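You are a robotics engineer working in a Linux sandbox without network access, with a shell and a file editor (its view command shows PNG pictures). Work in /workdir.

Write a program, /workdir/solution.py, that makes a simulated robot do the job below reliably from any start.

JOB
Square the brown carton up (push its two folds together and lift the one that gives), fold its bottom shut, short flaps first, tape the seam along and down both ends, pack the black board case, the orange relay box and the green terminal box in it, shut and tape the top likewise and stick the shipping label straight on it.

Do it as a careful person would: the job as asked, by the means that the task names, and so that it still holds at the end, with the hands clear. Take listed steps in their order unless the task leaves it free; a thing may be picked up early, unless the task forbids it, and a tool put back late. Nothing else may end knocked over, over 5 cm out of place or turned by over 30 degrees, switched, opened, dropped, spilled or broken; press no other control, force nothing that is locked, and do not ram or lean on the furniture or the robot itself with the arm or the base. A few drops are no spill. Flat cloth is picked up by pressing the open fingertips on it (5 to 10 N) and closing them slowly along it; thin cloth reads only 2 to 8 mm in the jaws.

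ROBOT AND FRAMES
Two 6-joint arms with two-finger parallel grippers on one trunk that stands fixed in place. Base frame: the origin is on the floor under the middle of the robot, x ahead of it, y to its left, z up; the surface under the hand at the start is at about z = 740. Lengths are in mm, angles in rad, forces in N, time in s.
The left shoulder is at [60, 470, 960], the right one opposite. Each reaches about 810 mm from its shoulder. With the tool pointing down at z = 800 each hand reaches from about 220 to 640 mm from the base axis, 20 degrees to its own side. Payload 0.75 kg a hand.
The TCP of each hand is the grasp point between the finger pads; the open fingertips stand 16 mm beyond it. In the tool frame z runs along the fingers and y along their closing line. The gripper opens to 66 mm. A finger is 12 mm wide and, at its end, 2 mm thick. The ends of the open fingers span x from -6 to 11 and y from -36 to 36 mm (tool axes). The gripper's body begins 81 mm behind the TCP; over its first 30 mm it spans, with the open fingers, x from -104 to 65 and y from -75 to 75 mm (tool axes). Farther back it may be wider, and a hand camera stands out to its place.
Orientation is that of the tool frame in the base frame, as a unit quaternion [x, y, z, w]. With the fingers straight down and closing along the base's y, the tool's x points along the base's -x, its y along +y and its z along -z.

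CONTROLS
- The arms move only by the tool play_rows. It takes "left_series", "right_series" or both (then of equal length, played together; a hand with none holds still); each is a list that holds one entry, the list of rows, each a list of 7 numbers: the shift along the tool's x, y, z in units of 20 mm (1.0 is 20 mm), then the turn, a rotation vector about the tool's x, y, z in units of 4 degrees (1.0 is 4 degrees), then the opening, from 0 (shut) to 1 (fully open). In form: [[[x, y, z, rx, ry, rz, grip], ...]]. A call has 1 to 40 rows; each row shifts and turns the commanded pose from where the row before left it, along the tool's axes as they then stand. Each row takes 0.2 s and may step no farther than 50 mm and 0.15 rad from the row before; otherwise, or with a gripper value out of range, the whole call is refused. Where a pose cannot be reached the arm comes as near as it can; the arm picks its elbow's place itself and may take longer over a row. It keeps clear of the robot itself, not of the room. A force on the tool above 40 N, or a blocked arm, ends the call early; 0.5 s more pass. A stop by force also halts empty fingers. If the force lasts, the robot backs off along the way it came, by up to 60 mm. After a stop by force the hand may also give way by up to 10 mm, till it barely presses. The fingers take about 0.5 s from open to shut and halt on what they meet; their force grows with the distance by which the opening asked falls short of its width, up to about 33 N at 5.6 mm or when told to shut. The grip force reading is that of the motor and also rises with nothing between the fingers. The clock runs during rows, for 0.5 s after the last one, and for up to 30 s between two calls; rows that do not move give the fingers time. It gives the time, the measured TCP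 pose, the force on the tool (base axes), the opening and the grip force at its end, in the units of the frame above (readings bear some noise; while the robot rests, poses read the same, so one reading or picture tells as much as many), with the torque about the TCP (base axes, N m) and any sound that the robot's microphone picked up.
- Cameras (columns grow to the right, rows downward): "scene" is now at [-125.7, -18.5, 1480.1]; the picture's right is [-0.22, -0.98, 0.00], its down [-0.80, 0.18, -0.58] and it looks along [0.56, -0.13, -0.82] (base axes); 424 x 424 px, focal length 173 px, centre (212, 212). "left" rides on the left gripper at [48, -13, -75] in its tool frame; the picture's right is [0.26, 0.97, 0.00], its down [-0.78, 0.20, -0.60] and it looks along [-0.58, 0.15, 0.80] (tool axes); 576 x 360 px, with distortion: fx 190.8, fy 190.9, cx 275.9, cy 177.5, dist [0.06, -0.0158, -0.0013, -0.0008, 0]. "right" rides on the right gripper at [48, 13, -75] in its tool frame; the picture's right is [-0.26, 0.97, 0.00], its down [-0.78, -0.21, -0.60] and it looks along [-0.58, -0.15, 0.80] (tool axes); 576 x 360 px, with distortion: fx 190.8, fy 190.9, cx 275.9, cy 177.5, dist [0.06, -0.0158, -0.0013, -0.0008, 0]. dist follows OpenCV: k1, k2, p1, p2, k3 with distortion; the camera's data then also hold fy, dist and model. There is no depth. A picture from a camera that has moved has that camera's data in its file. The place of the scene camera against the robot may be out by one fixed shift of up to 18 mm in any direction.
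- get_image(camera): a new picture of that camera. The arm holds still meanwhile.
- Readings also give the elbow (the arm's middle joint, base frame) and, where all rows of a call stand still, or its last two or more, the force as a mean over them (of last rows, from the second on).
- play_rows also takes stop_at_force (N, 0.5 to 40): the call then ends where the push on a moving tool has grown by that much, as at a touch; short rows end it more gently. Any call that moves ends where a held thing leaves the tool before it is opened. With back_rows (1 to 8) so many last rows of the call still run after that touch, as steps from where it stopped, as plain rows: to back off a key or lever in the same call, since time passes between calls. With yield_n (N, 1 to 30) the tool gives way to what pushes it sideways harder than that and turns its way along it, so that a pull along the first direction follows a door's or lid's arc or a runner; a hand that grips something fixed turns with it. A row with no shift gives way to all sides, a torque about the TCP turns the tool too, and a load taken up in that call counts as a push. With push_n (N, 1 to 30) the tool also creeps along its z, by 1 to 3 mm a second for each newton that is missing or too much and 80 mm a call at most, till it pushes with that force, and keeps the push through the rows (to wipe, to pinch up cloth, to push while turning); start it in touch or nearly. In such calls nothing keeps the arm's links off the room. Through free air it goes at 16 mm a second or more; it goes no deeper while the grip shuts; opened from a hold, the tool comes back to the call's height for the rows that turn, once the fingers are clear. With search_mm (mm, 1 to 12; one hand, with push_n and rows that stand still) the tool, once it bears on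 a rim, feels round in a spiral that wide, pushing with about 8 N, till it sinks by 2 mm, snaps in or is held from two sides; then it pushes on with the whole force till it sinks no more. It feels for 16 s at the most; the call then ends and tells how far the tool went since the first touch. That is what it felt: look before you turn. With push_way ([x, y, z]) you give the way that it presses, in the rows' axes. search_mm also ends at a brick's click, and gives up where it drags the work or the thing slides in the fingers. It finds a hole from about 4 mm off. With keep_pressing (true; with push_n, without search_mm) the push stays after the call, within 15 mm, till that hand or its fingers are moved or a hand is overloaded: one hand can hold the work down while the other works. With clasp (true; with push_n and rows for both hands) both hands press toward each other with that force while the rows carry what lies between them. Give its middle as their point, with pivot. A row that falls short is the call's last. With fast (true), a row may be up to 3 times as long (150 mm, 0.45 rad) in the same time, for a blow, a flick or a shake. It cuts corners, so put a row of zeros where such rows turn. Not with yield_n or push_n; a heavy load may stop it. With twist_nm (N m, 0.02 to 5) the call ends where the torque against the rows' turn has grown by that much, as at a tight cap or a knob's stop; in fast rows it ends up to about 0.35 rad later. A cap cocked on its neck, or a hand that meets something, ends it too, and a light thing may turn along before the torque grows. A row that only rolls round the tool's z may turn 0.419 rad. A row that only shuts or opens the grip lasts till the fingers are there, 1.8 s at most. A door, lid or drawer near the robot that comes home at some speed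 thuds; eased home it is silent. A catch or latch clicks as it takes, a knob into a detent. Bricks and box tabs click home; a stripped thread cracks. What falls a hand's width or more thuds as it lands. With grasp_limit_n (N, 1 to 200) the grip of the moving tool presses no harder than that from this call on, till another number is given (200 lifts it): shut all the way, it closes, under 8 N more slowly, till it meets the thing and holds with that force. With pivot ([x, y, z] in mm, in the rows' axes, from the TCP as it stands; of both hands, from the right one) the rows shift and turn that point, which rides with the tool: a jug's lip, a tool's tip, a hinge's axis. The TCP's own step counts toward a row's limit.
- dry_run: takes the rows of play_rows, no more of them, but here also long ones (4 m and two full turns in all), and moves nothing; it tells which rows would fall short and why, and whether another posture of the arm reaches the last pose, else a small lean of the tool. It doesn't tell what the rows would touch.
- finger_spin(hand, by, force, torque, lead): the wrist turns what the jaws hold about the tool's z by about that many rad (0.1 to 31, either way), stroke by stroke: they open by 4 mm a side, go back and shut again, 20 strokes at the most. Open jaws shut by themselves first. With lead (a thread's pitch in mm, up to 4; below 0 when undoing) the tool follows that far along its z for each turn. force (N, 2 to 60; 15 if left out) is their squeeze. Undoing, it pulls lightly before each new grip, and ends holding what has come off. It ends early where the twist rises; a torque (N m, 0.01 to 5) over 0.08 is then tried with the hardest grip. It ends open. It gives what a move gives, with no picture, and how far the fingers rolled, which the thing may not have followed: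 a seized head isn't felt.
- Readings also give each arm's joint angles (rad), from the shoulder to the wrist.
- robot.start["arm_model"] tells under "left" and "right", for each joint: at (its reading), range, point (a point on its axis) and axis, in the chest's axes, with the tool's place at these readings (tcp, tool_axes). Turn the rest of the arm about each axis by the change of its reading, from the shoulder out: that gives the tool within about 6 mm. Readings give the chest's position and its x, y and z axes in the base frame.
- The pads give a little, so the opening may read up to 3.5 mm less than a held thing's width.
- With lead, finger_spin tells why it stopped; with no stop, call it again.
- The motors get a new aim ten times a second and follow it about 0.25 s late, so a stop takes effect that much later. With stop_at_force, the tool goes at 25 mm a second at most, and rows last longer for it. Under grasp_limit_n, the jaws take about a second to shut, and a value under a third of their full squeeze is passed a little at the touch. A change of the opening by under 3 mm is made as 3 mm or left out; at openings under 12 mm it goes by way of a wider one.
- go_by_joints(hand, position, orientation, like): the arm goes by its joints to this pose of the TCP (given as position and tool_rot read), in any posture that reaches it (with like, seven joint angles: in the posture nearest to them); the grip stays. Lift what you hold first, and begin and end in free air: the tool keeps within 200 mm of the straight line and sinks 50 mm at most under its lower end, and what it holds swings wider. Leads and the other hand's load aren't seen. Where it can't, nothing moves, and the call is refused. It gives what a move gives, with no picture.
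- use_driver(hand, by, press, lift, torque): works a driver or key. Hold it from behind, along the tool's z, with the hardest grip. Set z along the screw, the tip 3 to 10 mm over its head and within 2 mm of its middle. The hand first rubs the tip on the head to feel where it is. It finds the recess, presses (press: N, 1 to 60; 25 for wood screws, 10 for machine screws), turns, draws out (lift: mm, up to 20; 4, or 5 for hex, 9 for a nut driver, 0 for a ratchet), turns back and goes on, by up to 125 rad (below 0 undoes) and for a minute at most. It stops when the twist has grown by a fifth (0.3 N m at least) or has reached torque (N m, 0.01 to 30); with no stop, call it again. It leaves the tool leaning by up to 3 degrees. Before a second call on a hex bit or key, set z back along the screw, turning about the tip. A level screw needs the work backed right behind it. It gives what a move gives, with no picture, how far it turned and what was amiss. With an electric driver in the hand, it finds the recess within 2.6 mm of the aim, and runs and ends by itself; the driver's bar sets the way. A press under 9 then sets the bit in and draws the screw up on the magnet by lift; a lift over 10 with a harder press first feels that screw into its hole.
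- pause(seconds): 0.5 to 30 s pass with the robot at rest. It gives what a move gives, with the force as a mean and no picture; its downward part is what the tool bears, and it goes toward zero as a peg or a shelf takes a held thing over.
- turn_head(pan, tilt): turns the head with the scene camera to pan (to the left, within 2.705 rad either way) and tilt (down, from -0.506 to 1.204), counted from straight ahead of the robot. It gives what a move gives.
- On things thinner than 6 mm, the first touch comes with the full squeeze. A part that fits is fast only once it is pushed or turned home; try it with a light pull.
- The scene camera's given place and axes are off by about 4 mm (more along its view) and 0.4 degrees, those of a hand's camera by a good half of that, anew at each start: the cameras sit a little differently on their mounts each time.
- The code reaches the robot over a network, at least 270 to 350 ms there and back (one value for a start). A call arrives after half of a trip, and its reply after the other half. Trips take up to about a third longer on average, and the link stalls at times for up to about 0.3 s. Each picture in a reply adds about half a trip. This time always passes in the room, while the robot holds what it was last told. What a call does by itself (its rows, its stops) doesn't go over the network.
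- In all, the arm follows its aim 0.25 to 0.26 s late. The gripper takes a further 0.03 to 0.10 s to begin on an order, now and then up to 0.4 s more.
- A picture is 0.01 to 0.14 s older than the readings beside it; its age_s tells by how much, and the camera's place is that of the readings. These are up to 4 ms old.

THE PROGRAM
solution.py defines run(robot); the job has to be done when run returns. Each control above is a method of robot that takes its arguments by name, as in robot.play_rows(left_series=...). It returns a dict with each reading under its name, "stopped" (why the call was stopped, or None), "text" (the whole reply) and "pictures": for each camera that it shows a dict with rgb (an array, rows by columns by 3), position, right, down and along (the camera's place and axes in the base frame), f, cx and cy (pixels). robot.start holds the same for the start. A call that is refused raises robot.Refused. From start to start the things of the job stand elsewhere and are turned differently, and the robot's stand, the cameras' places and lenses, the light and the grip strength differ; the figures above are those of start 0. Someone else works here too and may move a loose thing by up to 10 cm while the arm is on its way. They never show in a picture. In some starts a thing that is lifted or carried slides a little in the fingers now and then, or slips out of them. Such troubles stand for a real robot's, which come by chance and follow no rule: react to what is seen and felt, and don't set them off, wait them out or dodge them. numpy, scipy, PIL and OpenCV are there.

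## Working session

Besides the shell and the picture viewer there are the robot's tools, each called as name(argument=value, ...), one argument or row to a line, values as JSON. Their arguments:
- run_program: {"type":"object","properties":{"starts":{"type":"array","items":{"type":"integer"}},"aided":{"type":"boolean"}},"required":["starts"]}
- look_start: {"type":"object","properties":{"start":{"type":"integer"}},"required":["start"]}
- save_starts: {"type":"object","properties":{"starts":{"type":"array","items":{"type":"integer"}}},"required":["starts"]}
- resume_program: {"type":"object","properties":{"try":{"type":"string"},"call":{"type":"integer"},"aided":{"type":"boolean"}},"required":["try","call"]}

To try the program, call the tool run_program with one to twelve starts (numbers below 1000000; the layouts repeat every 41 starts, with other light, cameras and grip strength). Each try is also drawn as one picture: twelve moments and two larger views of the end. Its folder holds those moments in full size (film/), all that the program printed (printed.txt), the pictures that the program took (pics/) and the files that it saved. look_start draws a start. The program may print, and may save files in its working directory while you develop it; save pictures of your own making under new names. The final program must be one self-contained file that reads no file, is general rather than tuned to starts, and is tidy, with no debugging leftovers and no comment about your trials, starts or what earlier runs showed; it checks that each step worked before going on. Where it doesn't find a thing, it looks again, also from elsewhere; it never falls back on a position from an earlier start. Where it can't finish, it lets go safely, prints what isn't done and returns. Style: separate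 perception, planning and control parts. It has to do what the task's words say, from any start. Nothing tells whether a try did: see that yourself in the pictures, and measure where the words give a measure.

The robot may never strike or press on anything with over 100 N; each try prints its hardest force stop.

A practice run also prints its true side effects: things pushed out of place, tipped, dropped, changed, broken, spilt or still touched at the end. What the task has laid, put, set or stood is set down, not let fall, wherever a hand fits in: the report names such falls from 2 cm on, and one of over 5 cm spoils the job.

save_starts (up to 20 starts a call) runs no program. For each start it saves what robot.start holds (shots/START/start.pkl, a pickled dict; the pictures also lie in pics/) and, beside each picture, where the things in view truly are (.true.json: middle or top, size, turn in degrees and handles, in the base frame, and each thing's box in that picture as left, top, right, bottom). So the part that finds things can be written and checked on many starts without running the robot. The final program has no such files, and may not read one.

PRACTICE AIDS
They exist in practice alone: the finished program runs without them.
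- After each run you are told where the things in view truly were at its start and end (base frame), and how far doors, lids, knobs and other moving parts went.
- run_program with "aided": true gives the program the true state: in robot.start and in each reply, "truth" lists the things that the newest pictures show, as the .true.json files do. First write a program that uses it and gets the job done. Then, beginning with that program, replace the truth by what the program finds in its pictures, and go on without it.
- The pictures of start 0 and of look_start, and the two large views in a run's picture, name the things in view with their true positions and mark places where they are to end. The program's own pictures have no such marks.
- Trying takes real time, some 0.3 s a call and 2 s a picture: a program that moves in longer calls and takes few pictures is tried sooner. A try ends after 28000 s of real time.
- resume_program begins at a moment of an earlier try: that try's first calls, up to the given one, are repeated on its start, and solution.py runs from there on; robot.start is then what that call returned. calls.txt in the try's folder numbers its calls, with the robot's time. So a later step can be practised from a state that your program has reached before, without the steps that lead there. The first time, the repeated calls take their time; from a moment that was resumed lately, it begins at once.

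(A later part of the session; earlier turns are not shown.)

```bash
cd /workdir && wc -l src/* && cat mk && cat src/job.py
```

```text
     1 src/ORDER
    31 src/body.py
    60 src/carton.py
   161 src/control.py
   167 src/dev.py
    88 src/eyes.py
   151 src/geo.py
    68 src/hands.py
    10 src/head.py
   424 src/job.py
   280 src/layout.py
   441 src/moves.py
   224 src/plan.py
   152 src/see.py
    55 src/things.py
   220 src/vision.py
  2533 total
#!/usr/bin/env python3
"""mk [RUN STEP [CALL]] [stop=N] [exp=file] | mk final"""
import sys,os,subprocess,time
os.chdir('/workdir'); a=[x for x in sys.argv[1:] if '=' not in x]; k=dict(x.split('=') for x in sys.argv[1:] if '=' in x)
text='\n\n'.join(open('src/%s.py'%f).read() for f in open('src/ORDER').read().split())
if a!=['final']:
    text+='\n\n'+open('src/dev.py').read()+(open(k['exp']).read() if 'exp' in k else ''); args=''
    if a:
        g={}; exec(compile(text,'x','exec'),g); d=os.path.basename(g['run_dir'](a[0]))
        n=[r[1] for r in g['records'](d) if r[0]=='step' and r[2]==int(a[1])][-1]
        args=',%r,%s,%s'%(d,a[1],a[2] if len(a)>2 else n); print('resume',d,'call',a[2] if len(a)>2 else n)
    text+='\ndef run(robot): dev_run(robot%s,stop=%s)\n'%(args,k.get('stop'))
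open('solution.py','w').write(text); compile(text,'solution.py','exec'); print(time.strftime('%T'),len(text.split('\n')),'lines')
# ---------------------------------------------------------------- control: the job
class Job:
    """The steps of the job. Each looks first, so that it can be tried again from whatever state a failure has left."""

    def __init__(self, robot):
        self.rig, self.world = Rig(robot), World()
        self.eyes, self.hands = Eyes(self.rig, self.world), Hands(self.rig, self.world)
        self.left, self.right = self.rig.arms.values()
        self.layout = None
        self.gun_home = self.gun_rest = None       # where the gun belongs, and where it rests while the job lasts
        self.gun_roll = 0
        self.taken_from = None                     # where the box in a hand came from

    def steps(self):
        return ([("find the carton and learn the arms", self.calibrate), ("find the other things", self.survey),
                 ("square the carton up", self.square_up), ("stand it bottom up", self.stand_up),
                 ("fold its bottom shut", self.shut), ("tape its bottom", self.tape), ("turn it over", self.turn_over),
                 ("open it wide", self.open_wide)] + [(f"pack the {box.name}", functools.partial(self.pack, box)) for box in BOXES]
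                + [("fold its top shut", self.shut), ("tape its top", self.tape), ("put the tape gun back", self.put_gun_back),
                   ("stick the label on", self.stick_label), ("clear the hands", lambda: self.hands.park(*HANDS))])

    def run(self):
        steps = self.steps()
        for index, (_, step) in enumerate(steps):
            try:
                self.persist(step, "right", "left")
            except Trouble:
                return print("Not done:", "; ".join(what for what, _ in steps[index:]))
        print("The carton is packed, taped and labelled.")

    def persist(self, action, *hands, tries=4):
        """Try an action till it works; after each failure these hands let go and withdraw."""
        for left in reversed(range(tries)):
            try:
                return action()
            except Trouble as trouble:
                print("Trouble:", trouble)
                for way_out, hand in itertools.chain(*(((self.unload, hand), (self.hands.back_off, hand)) for hand in hands),
                                                     ((self.hands.park, hand) for hand in hands)):
                    with contextlib.suppress(Trouble):
                        way_out(hand)
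                if not left:
                    raise

    def unload(self, hand):
        """Set down what a hand still holds."""
        shape, grip = self.world.loads.get(hand, (None, None))
        if shape is GUN and self.right.gap > 12:
            self.rig.move(right=(self.right.target.shifted(90 * Z), GUN_WEIGHT), pace=8)
            self.lay_gun_down()
        elif shape in BOXES and self.rig.arms[hand].holds(shape.size[1]):
            self.rig.move(**{hand: self.rig.arms[hand].target.shifted(50 * Z)}, pace=10)
            self.set_box_down(hand, shape, self.taken_from)

    # ---- looking for things
    def find(self, name, spot, hands):
        """Look till spot(view) has found it: with the scene camera, again with these hands out of the way, then with theirs."""
        if spot(self.rig.look("scene")):
            return
        self.hands.park(*hands)
        if spot(self.rig.look("scene")):
            return
        for hand in hands:
            for aside in (0, 250, 450):
                middle = vec(450, -100 - SENSE[hand] * aside, BENCH)
                if (self.hands.point_camera(hand, middle + lattice((-130, 130, 2), (-130, 130, 2), (0, 0, 1)), middle + vec(-60, 0, 330))
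                        and spot(self.rig.look(hand))):
                    return
            self.hands.park(hand)
        raise Trouble(f"the {name} is not to be seen")

    def idle(self):
        """The hands that neither hold nor press anything."""
        return [hand for hand, arm in self.rig.arms.items()
                if not (hand in self.world.loads or arm.push.any() or arm.gap > arm.opening + 1)]

    def find_thing(self, shape):
        self.find(shape.name, lambda view: self.eyes.thing(view, shape), self.idle())
        return self.world.places[shape]

    def find_carton(self, *guesses, give=5.0):
        guesses = guesses or [self.world.carton]
        self.world.carton = guesses[0]
        self.find("carton", lambda view: self.eyes.carton(view, guesses, give), self.idle())
        return self.world.carton

    def find_lying(self, likeliest):
        return self.find_carton(likeliest, *(likeliest.but(angle=angle) for angle in (30, 2, 60, 80, 15, 45, 100)), give=8)

    def find_flaps(self):
        """Find the standing carton, whose upper flaps may have sprung back from any stage of their folding."""
        sprung = (0, 0, 0, 45), (0, 45, 15, 45), (25, 88, 15, 88), (48, 88, 15, 88), (48, 88, 48, 88)
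        return self.find_carton(self.world.carton, *(self.world.carton.but(upper=upper) for upper in sprung))

    def aim(self, planner, look):
        """Go to where a plan begins and look again, till what it is for is seen where the plan has it. Gives the plan."""
        plan = planner()
        for _ in range(4):
            self.hands.approach(plan)
            look()
            plan = planner()
            if all((vec(*self.rig.arms[hand].target.gap(course(plan, hand)[0][0])) < (20, 12)).all() for hand in HANDS if hand in plan[0]):
                return plan
        raise Trouble("a thing does not stay in its place")

    def aim_at(self, shape, hand, planner):
        return self.aim(lambda: planner(self.world.places[shape]), lambda: self.eyes.closely(shape, hand) or self.find_thing(shape))

    def aim_at_carton(self, planner):
        return self.aim(lambda: planner(self.world.carton), self.find_carton)

    def calibrate(self):
        self.hands.park(*HANDS)
        self.find("flat carton", self.eyes.flat_carton, HANDS)
        views = self.eyes.views(["scene"], Carton)
        for hand in HANDS:
            for q in calibration_postures(hand, self.world.carton, self.hands.obstacles(hand)):
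                self.hands.travel(hand, q, margin=50, rest=1)
                views += self.eyes.views([hand], Carton)
            self.hands.park(hand)
        self.eyes.calibrate(views)

    def survey(self):
        self.find_carton()
        for shape in THINGS:
            self.find_thing(shape)
        self.hands.park(*HANDS)
        self.eyes.bench()
        self.layout = Layout(self.world)

    # ---- small things
    def pick_box(self, hand, box, grip):
        """Take a box with that grip, or the same from its other end if it has been turned."""
        first = self.world.places[box]

        def planner(pose):
            self.taken_from = pose @ Pose(R=rot(Z, 180 * int(pose.R[:, 0] @ first.R[:, 0] < 0)))
            if grasp_merit(hand, self.taken_from @ grip, self.world.blocks(box)) < -0.5:
                raise Trouble(f"the {box.name} is out of the {hand} hand's reach")
            return plan_picking(hand, box, self.taken_from, grip)

        self.hands.perform(self.aim_at(box, hand, planner))
        self.world.loads[hand] = box, grip
        del self.world.places[box]

    def set_box_down(self, hand, box, goal):
        self.hands.run(plan_placing(hand, box, goal, self.world.loads[hand][1]))
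        del self.world.loads[hand]
        self.world.places[box] = goal

    def nudge(self, box):
        pose, (plan, goal) = self.world.places[box], self.layout.choose_nudge(box)
        self.hands.approach(plan)
        if self.find_thing(box).gap(pose)[0] < 10:
            self.hands.perform(plan[1:])
            self.world.places[box] = goal
        self.hands.park(*self.idle())

    def move_box(self, box, choose_move, good):
        """Move a box, from hand to hand if need be, till its place is good."""
        for _ in range(6):
            pose = self.find_thing(box)
            if good(pose):
                return
            if not pick_merit(box, pose, self.world.blocks(box) + self.layout.fixed):
                self.nudge(box)
                continue
            move = choose_move()
            if move is None:
                break
            hand, grip, goal = move
            self.pick_box(hand, box, grip)
            self.set_box_down(hand, box, goal)
            self.hands.park(hand)
        raise Trouble(f"there is no good place for the {box.name}")

    def make_room(self, cloud):
        """Move the gun and the boxes out of a cloud of points."""
        if room_for(GUN, self.find_thing(GUN), cloud) < 12:
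            self.slide_gun(self.layout.choose_gun_rest(self.world.places[GUN], np.vstack([cloud, self.layout.taken])))
        for box in sorted((box for box in BOXES if box in self.world.places), key=lambda box: -self.world.places[box].p[1]):
            self.persist(lambda: self.move_box(box, lambda: self.layout.choose_parking(box, cloud),
                                               lambda pose: room_for(box, pose, cloud) > 10), *HANDS, tries=3)

    def grasp_gun(self, planner):
        """The plan for a move of the gun, with the hand at its beginning."""
        plan = self.aim_at(GUN, "right", planner)
        self.gun_home = self.gun_home or self.world.places[GUN]
        return plan

    def slide_gun(self, goal):
        for _ in range(3):
            mm, degrees = self.find_thing(GUN).gap(goal)
            if mm < 15 and degrees < 6:
                return
            self.hands.perform(self.grasp_gun(lambda gun: plan_gun_sliding(gun, goal)))
            self.world.places[GUN] = goal
            self.hands.park("right")
        raise Trouble("the tape gun does not slide to its place")

    def take_gun(self):
        self.slide_gun(self.layout.choose_gun_rest(self.find_thing(GUN), self.layout.taken))
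        self.gun_roll, _ = choose_gun_roll(self.world.places[GUN], self.world.carton)
        plan = self.grasp_gun(lambda gun: plan_gun_grasp(gun, self.gun_roll) + plan_gun_lifting(gun, self.world.carton))
        self.hands.perform(plan[:-2])
        self.gun_rest = self.world.places.pop(GUN)
        self.world.loads["right"] = GUN, GUN_GRIP
        self.hands.perform(plan[-2:])

    def lay_gun_down(self):
        self.hands.perform(plan_gun_laying(self.gun_rest, self.world.carton, self.gun_roll))
        del self.world.loads["right"]
        self.world.places[GUN] = self.gun_rest

    def put_gun_back(self):
        self.slide_gun(self.gun_home)

    # ---- the carton
    def drag(self):
        """Drag the flat carton to where it can be squared."""
        for _ in range(8):
            flat = self.find_carton()
            if self.layout.suits(flat):
                return self.make_room(squaring_sweep(flat, self.layout.work))
            plan, goal = self.layout.choose_drag(flat)
            self.make_room(low(sweep(plan), shifting_sweep(flat, flat.place, goal.place)))
            self.hands.approach(plan)
            if self.find_carton().pose.gap(flat.pose)[0] < 15:
                self.hands.perform(plan[1:])
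                self.world.carton = goal
            self.hands.park(*HANDS)
        raise Trouble("the flat carton does not come to its place")

    def square_up(self):
        def planner(carton):
            if carton.angle < 10 and not self.layout.suits(carton):
                raise Trouble("the flat carton has been moved")
            return Squaring(carton).plan()

        if self.find_lying(self.world.carton).angle < 10:
            self.drag()
        if self.world.carton.angle < 76:
            self.aim_at_carton(planner)
            self.hands.perform(Squaring(self.world.carton).feeling())
            self.push_folds(Squaring(self.world.carton, self.right.pose.p[2] - self.right.target.p[2]))
            self.hands.park("left")
            self.find_lying(squared(self.world.carton))
        if abs(self.world.carton.angle - 90) > 14:
            raise Trouble(f"the carton's corner stands at {self.world.carton.angle:.0f} degrees")

    def push_folds(self, squaring):
        def excess():
            """How much farther apart than planned the hands are."""
            return self.left.pose.gap(self.right.pose)[0] - self.left.target.gap(self.right.target)[0]

        self.hands.perform(squaring.gripping())
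        before = excess()
        if before < -20:
            raise Trouble("a fingertip has missed its fold")
        self.hands.perform(squaring.opening())
        if not -20 < excess() - before < 7:
            self.hands.perform(squaring.lifting((squaring.first,)))
            raise Trouble("the carton does not give")
        self.hands.perform(squaring.finishing())

    def stand_up(self):
        carton = self.world.carton
        standing = carton.but(place=self.layout.work, stance=BOTTOM_UP)
        if self.find_carton(carton, standing).stance == LYING:
            self.hands.perform(self.aim_at_carton(lambda lying: plan_standing(lying, standing)))
            if self.find_carton(standing, carton).stance == LYING:
                raise Trouble("the carton still lies")

    def bring_carton(self, place, *pinch):
        """Bring the standing carton to a place by its back flap; it is left held with that pinch."""
        taken = pinch
        for _ in range(7):
            carton = self.find_carton()
            goal = carton.but(place=place)
            if not self.right.holds(BOARD):
                taken = choose_pinch(carton, goal, pinch)
                self.hands.perform(self.aim_at_carton(lambda carton: plan_pinching(carton, *taken)))
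            elif (vec(*carton.pose.gap(goal.pose)) > (12, 4)).any():
                self.hands.perform(plan_shifting(carton, self.right.target, goal))
                self.world.carton = goal
            elif taken != pinch:
                self.hands.back_off("right")
            else:
                return carton
        raise Trouble("the carton does not come to its place")

    def shut(self):
        """Fold the upper flaps in, the short ones first; the left hand is left pressing the long ones down."""
        def folded(**flaps):
            upper = dict(zip(("front", "right", "back", "left"), self.world.carton.upper)) | flaps
            return self.find_carton(self.world.carton.but(angle=90, upper=tuple(upper.values())), give=2)

        if min(self.find_flaps().upper) > 35:
            return self.hold_shut()
        pinch = (25, 52, 1) if self.world.carton.stance == BOTTOM_UP else (20, 45, -1)
        self.hands.run(plan_left_flap(self.bring_carton(self.layout.work, *pinch)))
        self.hands.back_off("right", 50)
        self.hands.run(plan_right_flap(folded(left=92, back=0), self.left.target))
        self.hands.run(plan_front_flap(folded(right=90, back=38), self.left.target))
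        self.hands.run(plan_back_flap(folded(front=90, back=15)))
        self.hands.back_off("right", 90)
        folded(back=90)
        self.check_pressing()

    def hold_shut(self):
        self.hands.perform(self.aim_at_carton(plan_holding))
        self.check_pressing()

    def check_pressing(self):
        if abs(self.left.pose.p[2] - self.left.target.p[2]) > 15:
            raise Trouble("the flaps do not lie flat")

    def tape(self):
        if not self.left.push.any():
            self.find_flaps()
            self.hold_shut()
        self.persist(self.take_gun, "right", tries=3)
        self.find_carton(self.world.carton.but(upper=SHUT_FLAPS), give=2)
        for way, legs in tape_strokes():
            if way:
                self.roll([way])
            else:
                self.hands.back_off("left", 75)
                self.hands.run(plan_steadying(self.find_carton(give=2), BACK))
            if legs:
                self.lay_tape(legs, look=bool(way))
        self.hands.back_off("left", 75)
        self.lay_gun_down()
        self.check_tape()

    def roll(self, legs):
        self.hands.perform(plan_rolling(self.world.carton, self.world.loads["right"][1], legs))

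    def lay_tape(self, legs, look):
        """Make a stroke with the gun, and again if the tape is not heard to come off the roll."""
        for _ in range(3):
            if look:
                self.eyes.gun_grip()
                self.find_carton(give=2)
                self.roll([legs[0][:1]])
                self.rig.settle("right")
            self.rig.heard = ""
            self.roll(legs)
            if "rip" in self.rig.heard:
                return
            self.roll([legs[0][:1]])
        raise Trouble("the tape does not take")

    def check_tape(self):
        carton = self.find_carton(give=2)
        seam, *ends = tape_spots(carton)
        shares = {"seam": self.eyes.share("scene", seam, "tape", Carton)}
        for hand, spots in zip(HANDS, ends):
            if self.hands.point_camera(hand, spots, carton.top @ vec(240 * SENSE[hand], 0, 40)):
                shares[hand + " end"] = self.eyes.share(hand, spots, "tape", Carton)
        for where, share in shares.items():
            if share < 0.5:
                raise Trouble(f"there is no tape on the {where}")

    def turn_over(self):
        carton = self.world.carton
        if carton.stance == BOTTOM_UP and self.find_carton(carton, turned_over(carton)).stance == BOTTOM_UP:
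            self.make_room(turning_sweep(self.world.carton))
            self.hands.perform(self.aim_at_carton(lambda carton: plan_turning(carton, turned_over(carton))))
            if self.find_carton(turned_over(self.world.carton), self.world.carton).stance == BOTTOM_UP:
                raise Trouble("the carton has not turned over")

    def open_wide(self):
        """Bend the front flap out, and bring the carton to where the right hand can reach into it."""
        self.hands.park("left")
        carton = self.world.carton
        if self.find_carton(carton, carton.but(upper=(-32, 0, 0, 0))).upper[FRONT] > -20:
            self.hands.run(plan_splaying(self.bring_carton(self.layout.work, -30, 25, -1)))
            self.world.carton = self.world.carton.but(upper=(-32, 0, 0, 0))
            self.hands.park("left")
        if self.bring_carton(self.layout.pack, -30, 25, -1).upper[FRONT] > -15:
            raise Trouble("the front flap does not stay out")
        self.hands.back_off("right")

    def pack(self, box):
        def packing(pose):
            return choose_packing_grip(box, pose, self.world.blocks(box) + self.layout.fixed)

        if self.find_carton().pose.gap(self.world.carton.but(place=self.layout.pack).pose)[0] > 30:
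            self.open_wide()
        self.move_box(box, lambda: self.layout.choose_handing(box), lambda pose: packing(pose)[1] > 3)
        grip = packing(self.world.places[box])[0]
        self.pick_box("right", box, grip)
        self.hands.perform(self.aim_at_carton(lambda carton: plan_packing(carton, box, grip)))
        del self.world.loads["right"]
        lid = in_carton(self.world.carton, box, grip, SLOTS[box][0], 0, 0) @ (box.size * lattice((-0.3, 0.3, 5), (-0.2, 0.2, 3), (1, 1, 1)))
        if self.hands.point_camera("right", lid, self.world.carton.top @ (190 * Z)) and self.eyes.share("right", lid, "print") < 0.3:
            self.hands.park("right")
            if self.eyes.thing(self.rig.look("scene"), box):
                raise Trouble(f"the {box.name} is not in the carton")

    def stick_label(self):
        carton, feeder = self.find_carton(), self.find_thing(FEEDER)
        turn, _ = choose_label_turn(feeder, carton, carton.blocks())
        plan = self.aim(lambda: plan_label_taking(self.world.places[FEEDER], turn) + plan_label_laying(label_goal(carton), turn),
                        lambda: self.find_thing(FEEDER))
        self.hands.perform(plan[:len(plan_label_taking(feeder, turn))])
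        self.eyes.share("left", self.left.pose @ label_grip(15, turn).inv() @ lattice((-25, 25, 5), (-25, 25, 5), (0, 0, 1)), "print")
        goal = label_goal(self.find_carton())
        plan = plan_label_laying(goal, turn)
        self.hands.approach(plan, ["right"])
        self.hands.perform(plan)
        self.hands.run(plan_steadying(self.world.carton, FRONT))
        self.hands.perform(plan_label_pressing(goal))
        self.hands.back_off("left")
        spots = goal @ lattice((-57, 57, 5), (-38, 38, 5), (0, 0, 1))
        if self.hands.point_camera("right", spots, goal @ (190 * Z)):
            self.eyes.share("right", spots, "print", Carton)
        self.hands.park(*HANDS)
        self.eyes.share("scene", spots, "print", Carton)


def run(robot):
    Job(robot).run()
```

```bash
cd /workdir && cat src/eyes.py src/control.py
```

```text
# ---------------------------------------------------------------- control: looking
THINGS = (FEEDER, GUN) + BOXES


class Eyes:
    """Takes pictures and keeps what is known of the bench up to date with them."""

    def __init__(self, rig, world):
        self.rig, self.world = rig, world

    def seeing(self, view, *wanted):
        """The view, knowing that the arms and all known things but the wanted ones may stand in its way."""
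        view = copy.copy(view)
        view.hidden = self.world.blocks(*wanted)
        for hand, arm in self.rig.arms.items():
            view.hidden += finger_blocks(arm.pose, arm.gap) if hand == view.camera else arm_blocks(hand, arm.q, arm.gap)
            view.hidden += self.world.load(hand, arm.pose, *wanted)
        return view

    def views(self, cameras, *wanted):
        return [self.seeing(self.rig.look(camera), *wanted) for camera in cameras]

    def flat_carton(self, view):
        """Search a view of the whole bench for the flat carton."""
        carton, likeness = search_carton(self.seeing(view, Carton), Carton(np.zeros(3)), *WHOLE_BENCH, np.arange(-180, 0, 8.0))
        if likeness > 0.55:
            self.world.carton = carton
        return likeness > 0.55

    def calibrate(self, views):
        """Learn the joints' zeros and the cameras' mounts from views of the flat carton, and which way round that lies."""
        parts, flat, agreements = calibrate(views, self.world.carton)
        close = [view for view in views if view.camera != "scene"]
        if slot_darkness(close, other_way_round(flat)) > slot_darkness(close, flat):
            parts, flat, agreements = calibrate(views, other_way_round(flat))
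        if np.percentile(agreements, 15) < 0.5:
            raise Trouble("the views of the flat carton do not agree")
        for camera, (zero, self.rig.mounts[camera]) in parts.items():
            if camera in HANDS:
                self.rig.arms[camera].calibrate(zero)
        self.world.carton = flat

    def bench(self):
        self.world.map = BenchMap(*self.views(["scene"]), points_on(self.world.blocks(Carton)))

    def carton(self, view, guesses, give=5.0):
        """Find the carton in a view, near one of the states that it may be in."""
        view = self.seeing(view, Carton)

        def fits():
            yield max((fit_carton([view], guess, give) for guess in guesses), key=lambda fit: fit[1])
            for guess in guesses:
                start, _ = search_carton(view, guess, guess.place[:2], NEARBY, guess.place[2] + np.arange(-48, 49, 8))
                yield fit_carton([view], start, give)

        (carton, _), agree = choose(fits(), lambda fit: fit[1], 0.72)
        if agree > 0.58:
            self.world.carton = carton
        return agree > 0.58

    def thing(self, view, shape):
        """Find a thing on the bench in a view: near where it was, else anywhere."""
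        view, last, bench = self.seeing(view, shape), self.world.places.get(shape), self.world.map
        regions = BENCH_PARTS if last is None else [(last.p[:2], NEARBY)] + BENCH_PARTS
        finds = (search_thing(view, shape, *region) for region in regions)
        found, likeness = choose((find for find in finds if not bench or bench.free(find[0].p[None]) > -10), lambda find: find[1], 0.77)
        if likeness > 0.72:
            fitted, agree = fit_thing([view], shape, found[0])
            self.world.places[shape] = fitted if agree > 0.5 else found[0]
        return likeness > 0.72

    def closely(self, shape, hand):
        """Whether a hand's camera shows a thing about where it was; it is then known more exactly."""
        pose, agree = fit_thing(self.views([hand], shape), shape, self.world.places[shape])
        if agree > 0.55:
            self.world.places[shape] = pose
        return agree > 0.55

    def gun_grip(self):
        """The right tool's pose on the gun in its fingers."""
        own = self.rig.look("right").coarse()
        grip, agree = fit_gun_grip(self.views(["scene", "left"], GUN) + [own], self.rig.arms["right"].pose, self.world.loads["right"][1])
        if agree > 0.35:
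            self.world.loads["right"] = GUN, grip
        return self.world.loads["right"][1]

    def share(self, camera, points, paint, *wanted):
        return share_of(self.views([camera], *wanted), points, paint)
# ---------------------------------------------------------------- control: the soft arms
SAG = np.radians(vec(0, 0.15, 0.125, 0.42, 0.1, 0))         # rad a joint gives per N m of the arm's weight
DRAG = np.radians(vec(0.09, 0.15, 0.35, 0.18, 0.2, 0.22))   # rad a joint trails its aim, by friction
LOAD_DRAG = np.radians(vec(0, 0.088, 0, 0, 0, 0))           # and that much more per N m
GIVE = np.radians(vec(0.75, 0.22, 0.14, 0.55, 0.3, 0))      # rad a joint gives per N m of a push


class Arm:
    """One arm: where it truly is, and what must be commanded to bring it to a true pose."""

    def __init__(self, hand, reading):
        self.hand = hand
        self.zero = np.zeros(6)        # the true joint angles less the read ones
        self.trim = np.zeros(6)        # the learnt rest of the tracking error
        self.read(reading)
        self.opening = min(OPEN, self.gap)
        self.stand()

    def read(self, reading):
        self.q_read = np.delete(np.array(reading[self.hand + "_joint angles"], float), 2)
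        self.gap = reading[self.hand + "_finger_gap"]

    def stand(self):
        """Take the place where the arm stands for its goal; what the robot aims at is then only roughly known."""
        self.goal, self.push = self.q, NO_PUSH
        self.heading = np.zeros(6)     # the way each joint last went
        self.aim, self.exact = tool_pose(self.hand, self.q_read), False

    def calibrate(self, zero):
        self.goal, self.zero = self.goal + zero - self.zero, zero

    @property
    def q(self):
        return self.q_read + self.zero

    @property
    def pose(self):
        return tool_pose(self.hand, self.q)

    @property
    def target(self):
        return tool_pose(self.hand, self.goal)

    def holds(self, width):
        return max(width / 3, width - 5) < self.gap < width + 5

    def command(self, q, push):
        """Take q as the next goal, pushing with that force there, and give the pose to command for it."""
        self.heading = np.clip(self.heading + (q - self.goal) / np.radians(0.15), -1, 1)
        self.goal, self.push = q, push
        torques = weight_torques(self.hand, q)
        lead = (DRAG + LOAD_DRAG * np.abs(torques)) * self.heading - SAG * torques - self.trim
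        lead += GIVE * joint_torques(self.hand, q, [(5, self.target @ (12 * Z), push)])
        return tool_pose(self.hand, q - self.zero + lead)

    def learn(self):
        """Take the present miss into the trim, so that the next command makes it good."""
        miss = self.q - self.goal
        large = np.abs(miss) > np.radians(0.07)
        self.trim = np.clip(self.trim + miss * large, -0.06, 0.06)
        self.heading = np.where(large, -np.sign(miss), self.heading)


class Rig:
    """Both arms and the cameras."""

    def __init__(self, robot):
        self.robot = robot
        self.arms = {hand: Arm(hand, robot.start) for hand in HANDS}
        self.mounts = dict.fromkeys(HANDS + ("scene",), Pose())     # a camera's true pose in the frame given for it
        self.heard = ""

    def call(self, name, **arguments):
        try:
            reply = getattr(self.robot, name)(**arguments)
        except self.robot.Refused as refusal:
            raise Trouble(f"{name} was refused: {refusal}") from None
        self.heard += str(reply.get("heard", ""))
        if "left_position" in reply:
            for arm in self.arms.values():
                arm.read(reply)
        if reply.get("stopped") or "short by" in reply["text"]:
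            for hand, arm in self.arms.items():
                if hand + "_series" in arguments or arguments.get("hand") == hand:
                    arm.stand()
            raise Trouble(f"a move ended early: {reply.get('stopped') or 'it was out of reach'}")
        return reply

    def look(self, camera):
        return View(self.call("get_image", camera=camera)["pictures"][camera], self.mounts[camera], self.arms.get(camera))

    def play(self, paths, rest=0):
        """Run equally long lists of (joint angles, opening, push), easing into the end, and rest for some rows."""
        aims = [[(self.arms[hand].command(q, push), opening) for q, opening, push in path] for hand, path in paths.items()]
        arms, steps, rows = [self.arms[hand] for hand in paths], list(zip(*aims)), {hand: [] for hand in paths}
        for step in steps:
            size = np.max([vec(*arm.aim.gap(pose)) / (48, 8.2) for arm, (pose, _) in zip(arms, step)])
            shares = [1 / left for left in range(int(size) + 1, 0, -1)]
            if step is steps[-1]:
                shares[-1:] = [0.55, 0.67] * int(size > 0.03) + [1] * (1 + rest)
            for arm, (pose, opening) in zip(arms, step):
                for share in shares:
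                    via = arm.aim.toward(pose, share)
                    shift = arm.aim.inv() @ via
                    rows[arm.hand].append(np.r_[shift.p / 20, np.degrees(rotvec(shift.R)) / 4, opening / OPEN].round(9).tolist())
                    arm.aim, arm.opening = via, opening
        for first in range(0, len(rows[arms[0].hand]), 40):
            self.call("play_rows", **{hand + "_series": [series[first:first + 40]] for hand, series in rows.items()})

    def move(self, left=None, right=None, pace=20, turn=5, rest=0, settle=0, holds=None):
        """Go in straight lines through waypoints, at most pace mm and turn degrees a row.

        A waypoint is a pose, an opening, a force to push with, or a tuple of these. Then the hands may settle;
        and holds is the width of what the right hand, or else the left one, has to have in its fingers."""
        ways, paths = {}, {}
        for arm, way in zip(self.arms.values(), (left, right)):
            if way is not None:
                now = (arm.target, arm.opening, arm.push)
                ways[arm.hand], paths[arm.hand] = [now] + waypoints(way, *now), [(arm.goal,)]
        for i in range(max(map(len, ways.values())) - 1):
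            legs = {hand: (way[min(i, len(way) - 1)], way[min(i + 1, len(way) - 1)]) for hand, way in ways.items()}
            count = 1 + int(np.max([vec(*a[0].gap(b[0]), np.linalg.norm(b[2] - a[2])) / (pace, turn, 3)
                                    for a, b in legs.values()]) - 1e-3)
            for hand, ((start, _, before), (end, opening, push)) in legs.items():
                for share in np.arange(1, count + 1) / count:
                    q = solve_arm(hand, start.toward(end, share), paths[hand][-1][0])
                    if joint_room(q) < 0:
                        raise Trouble(f"the {hand} arm cannot reach {end.p.round()}")
                    paths[hand].append((q, opening, before + share * (push - before)))
        self.play({hand: path[1:] for hand, path in paths.items()}, rest)
        if settle:
            self.settle(*ways, height=settle)
        holder = self.arms[list(ways)[-1]]
        if holds and not holder.holds(holds):
            raise Trouble(f"the {holder.hand} fingers read {holder.gap:.0f} mm instead of {holds:.0f} mm")

    def settle(self, *hands, height=1.5):
        """Make good what the soft joints fall short of the goal; only in free air."""
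        for _ in range(3):
            off = [arm for arm in map(self.arms.get, hands)
                   if (vec(*arm.pose.gap(arm.target), abs(arm.pose.p[2] - arm.target.p[2])) > (1.5, 0.75, height)).any()]
            for arm in off:
                arm.learn()
            if off:
                self.play({arm.hand: [(arm.goal, arm.opening, arm.push)] for arm in off})

    def swing(self, hand, way, rest=0):
        """Go by the joints through a list of joint angles; rows cannot pass a straight wrist."""
        arm = self.arms[hand]
        arm.trim = np.zeros(6)
        self.play({hand: [(q, arm.opening, NO_PUSH) for a, b in zip([arm.goal] + way, way)
                          for q in np.linspace(a, b, int(np.abs((b - a) * JOINT_PACE).max()) + 2)[1:]]}, rest)

    def jump(self, hand, q):
        """Go to nearby joint angles by the robot's own way; after that, its aim is known exactly."""
        arm = self.arms[hand]
        moved = copy.copy(arm)
        aim = moved.command(q, NO_PUSH)
        self.call("go_by_joints", hand=hand, position=aim.p.tolist(), orientation=Rotation.from_matrix(aim.R).as_quat().tolist(),
                  like=np.insert(q - arm.zero, 2, 0).tolist())
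        arm.goal, arm.heading, arm.push, arm.aim, arm.exact = q, moved.heading, NO_PUSH, aim, True
```

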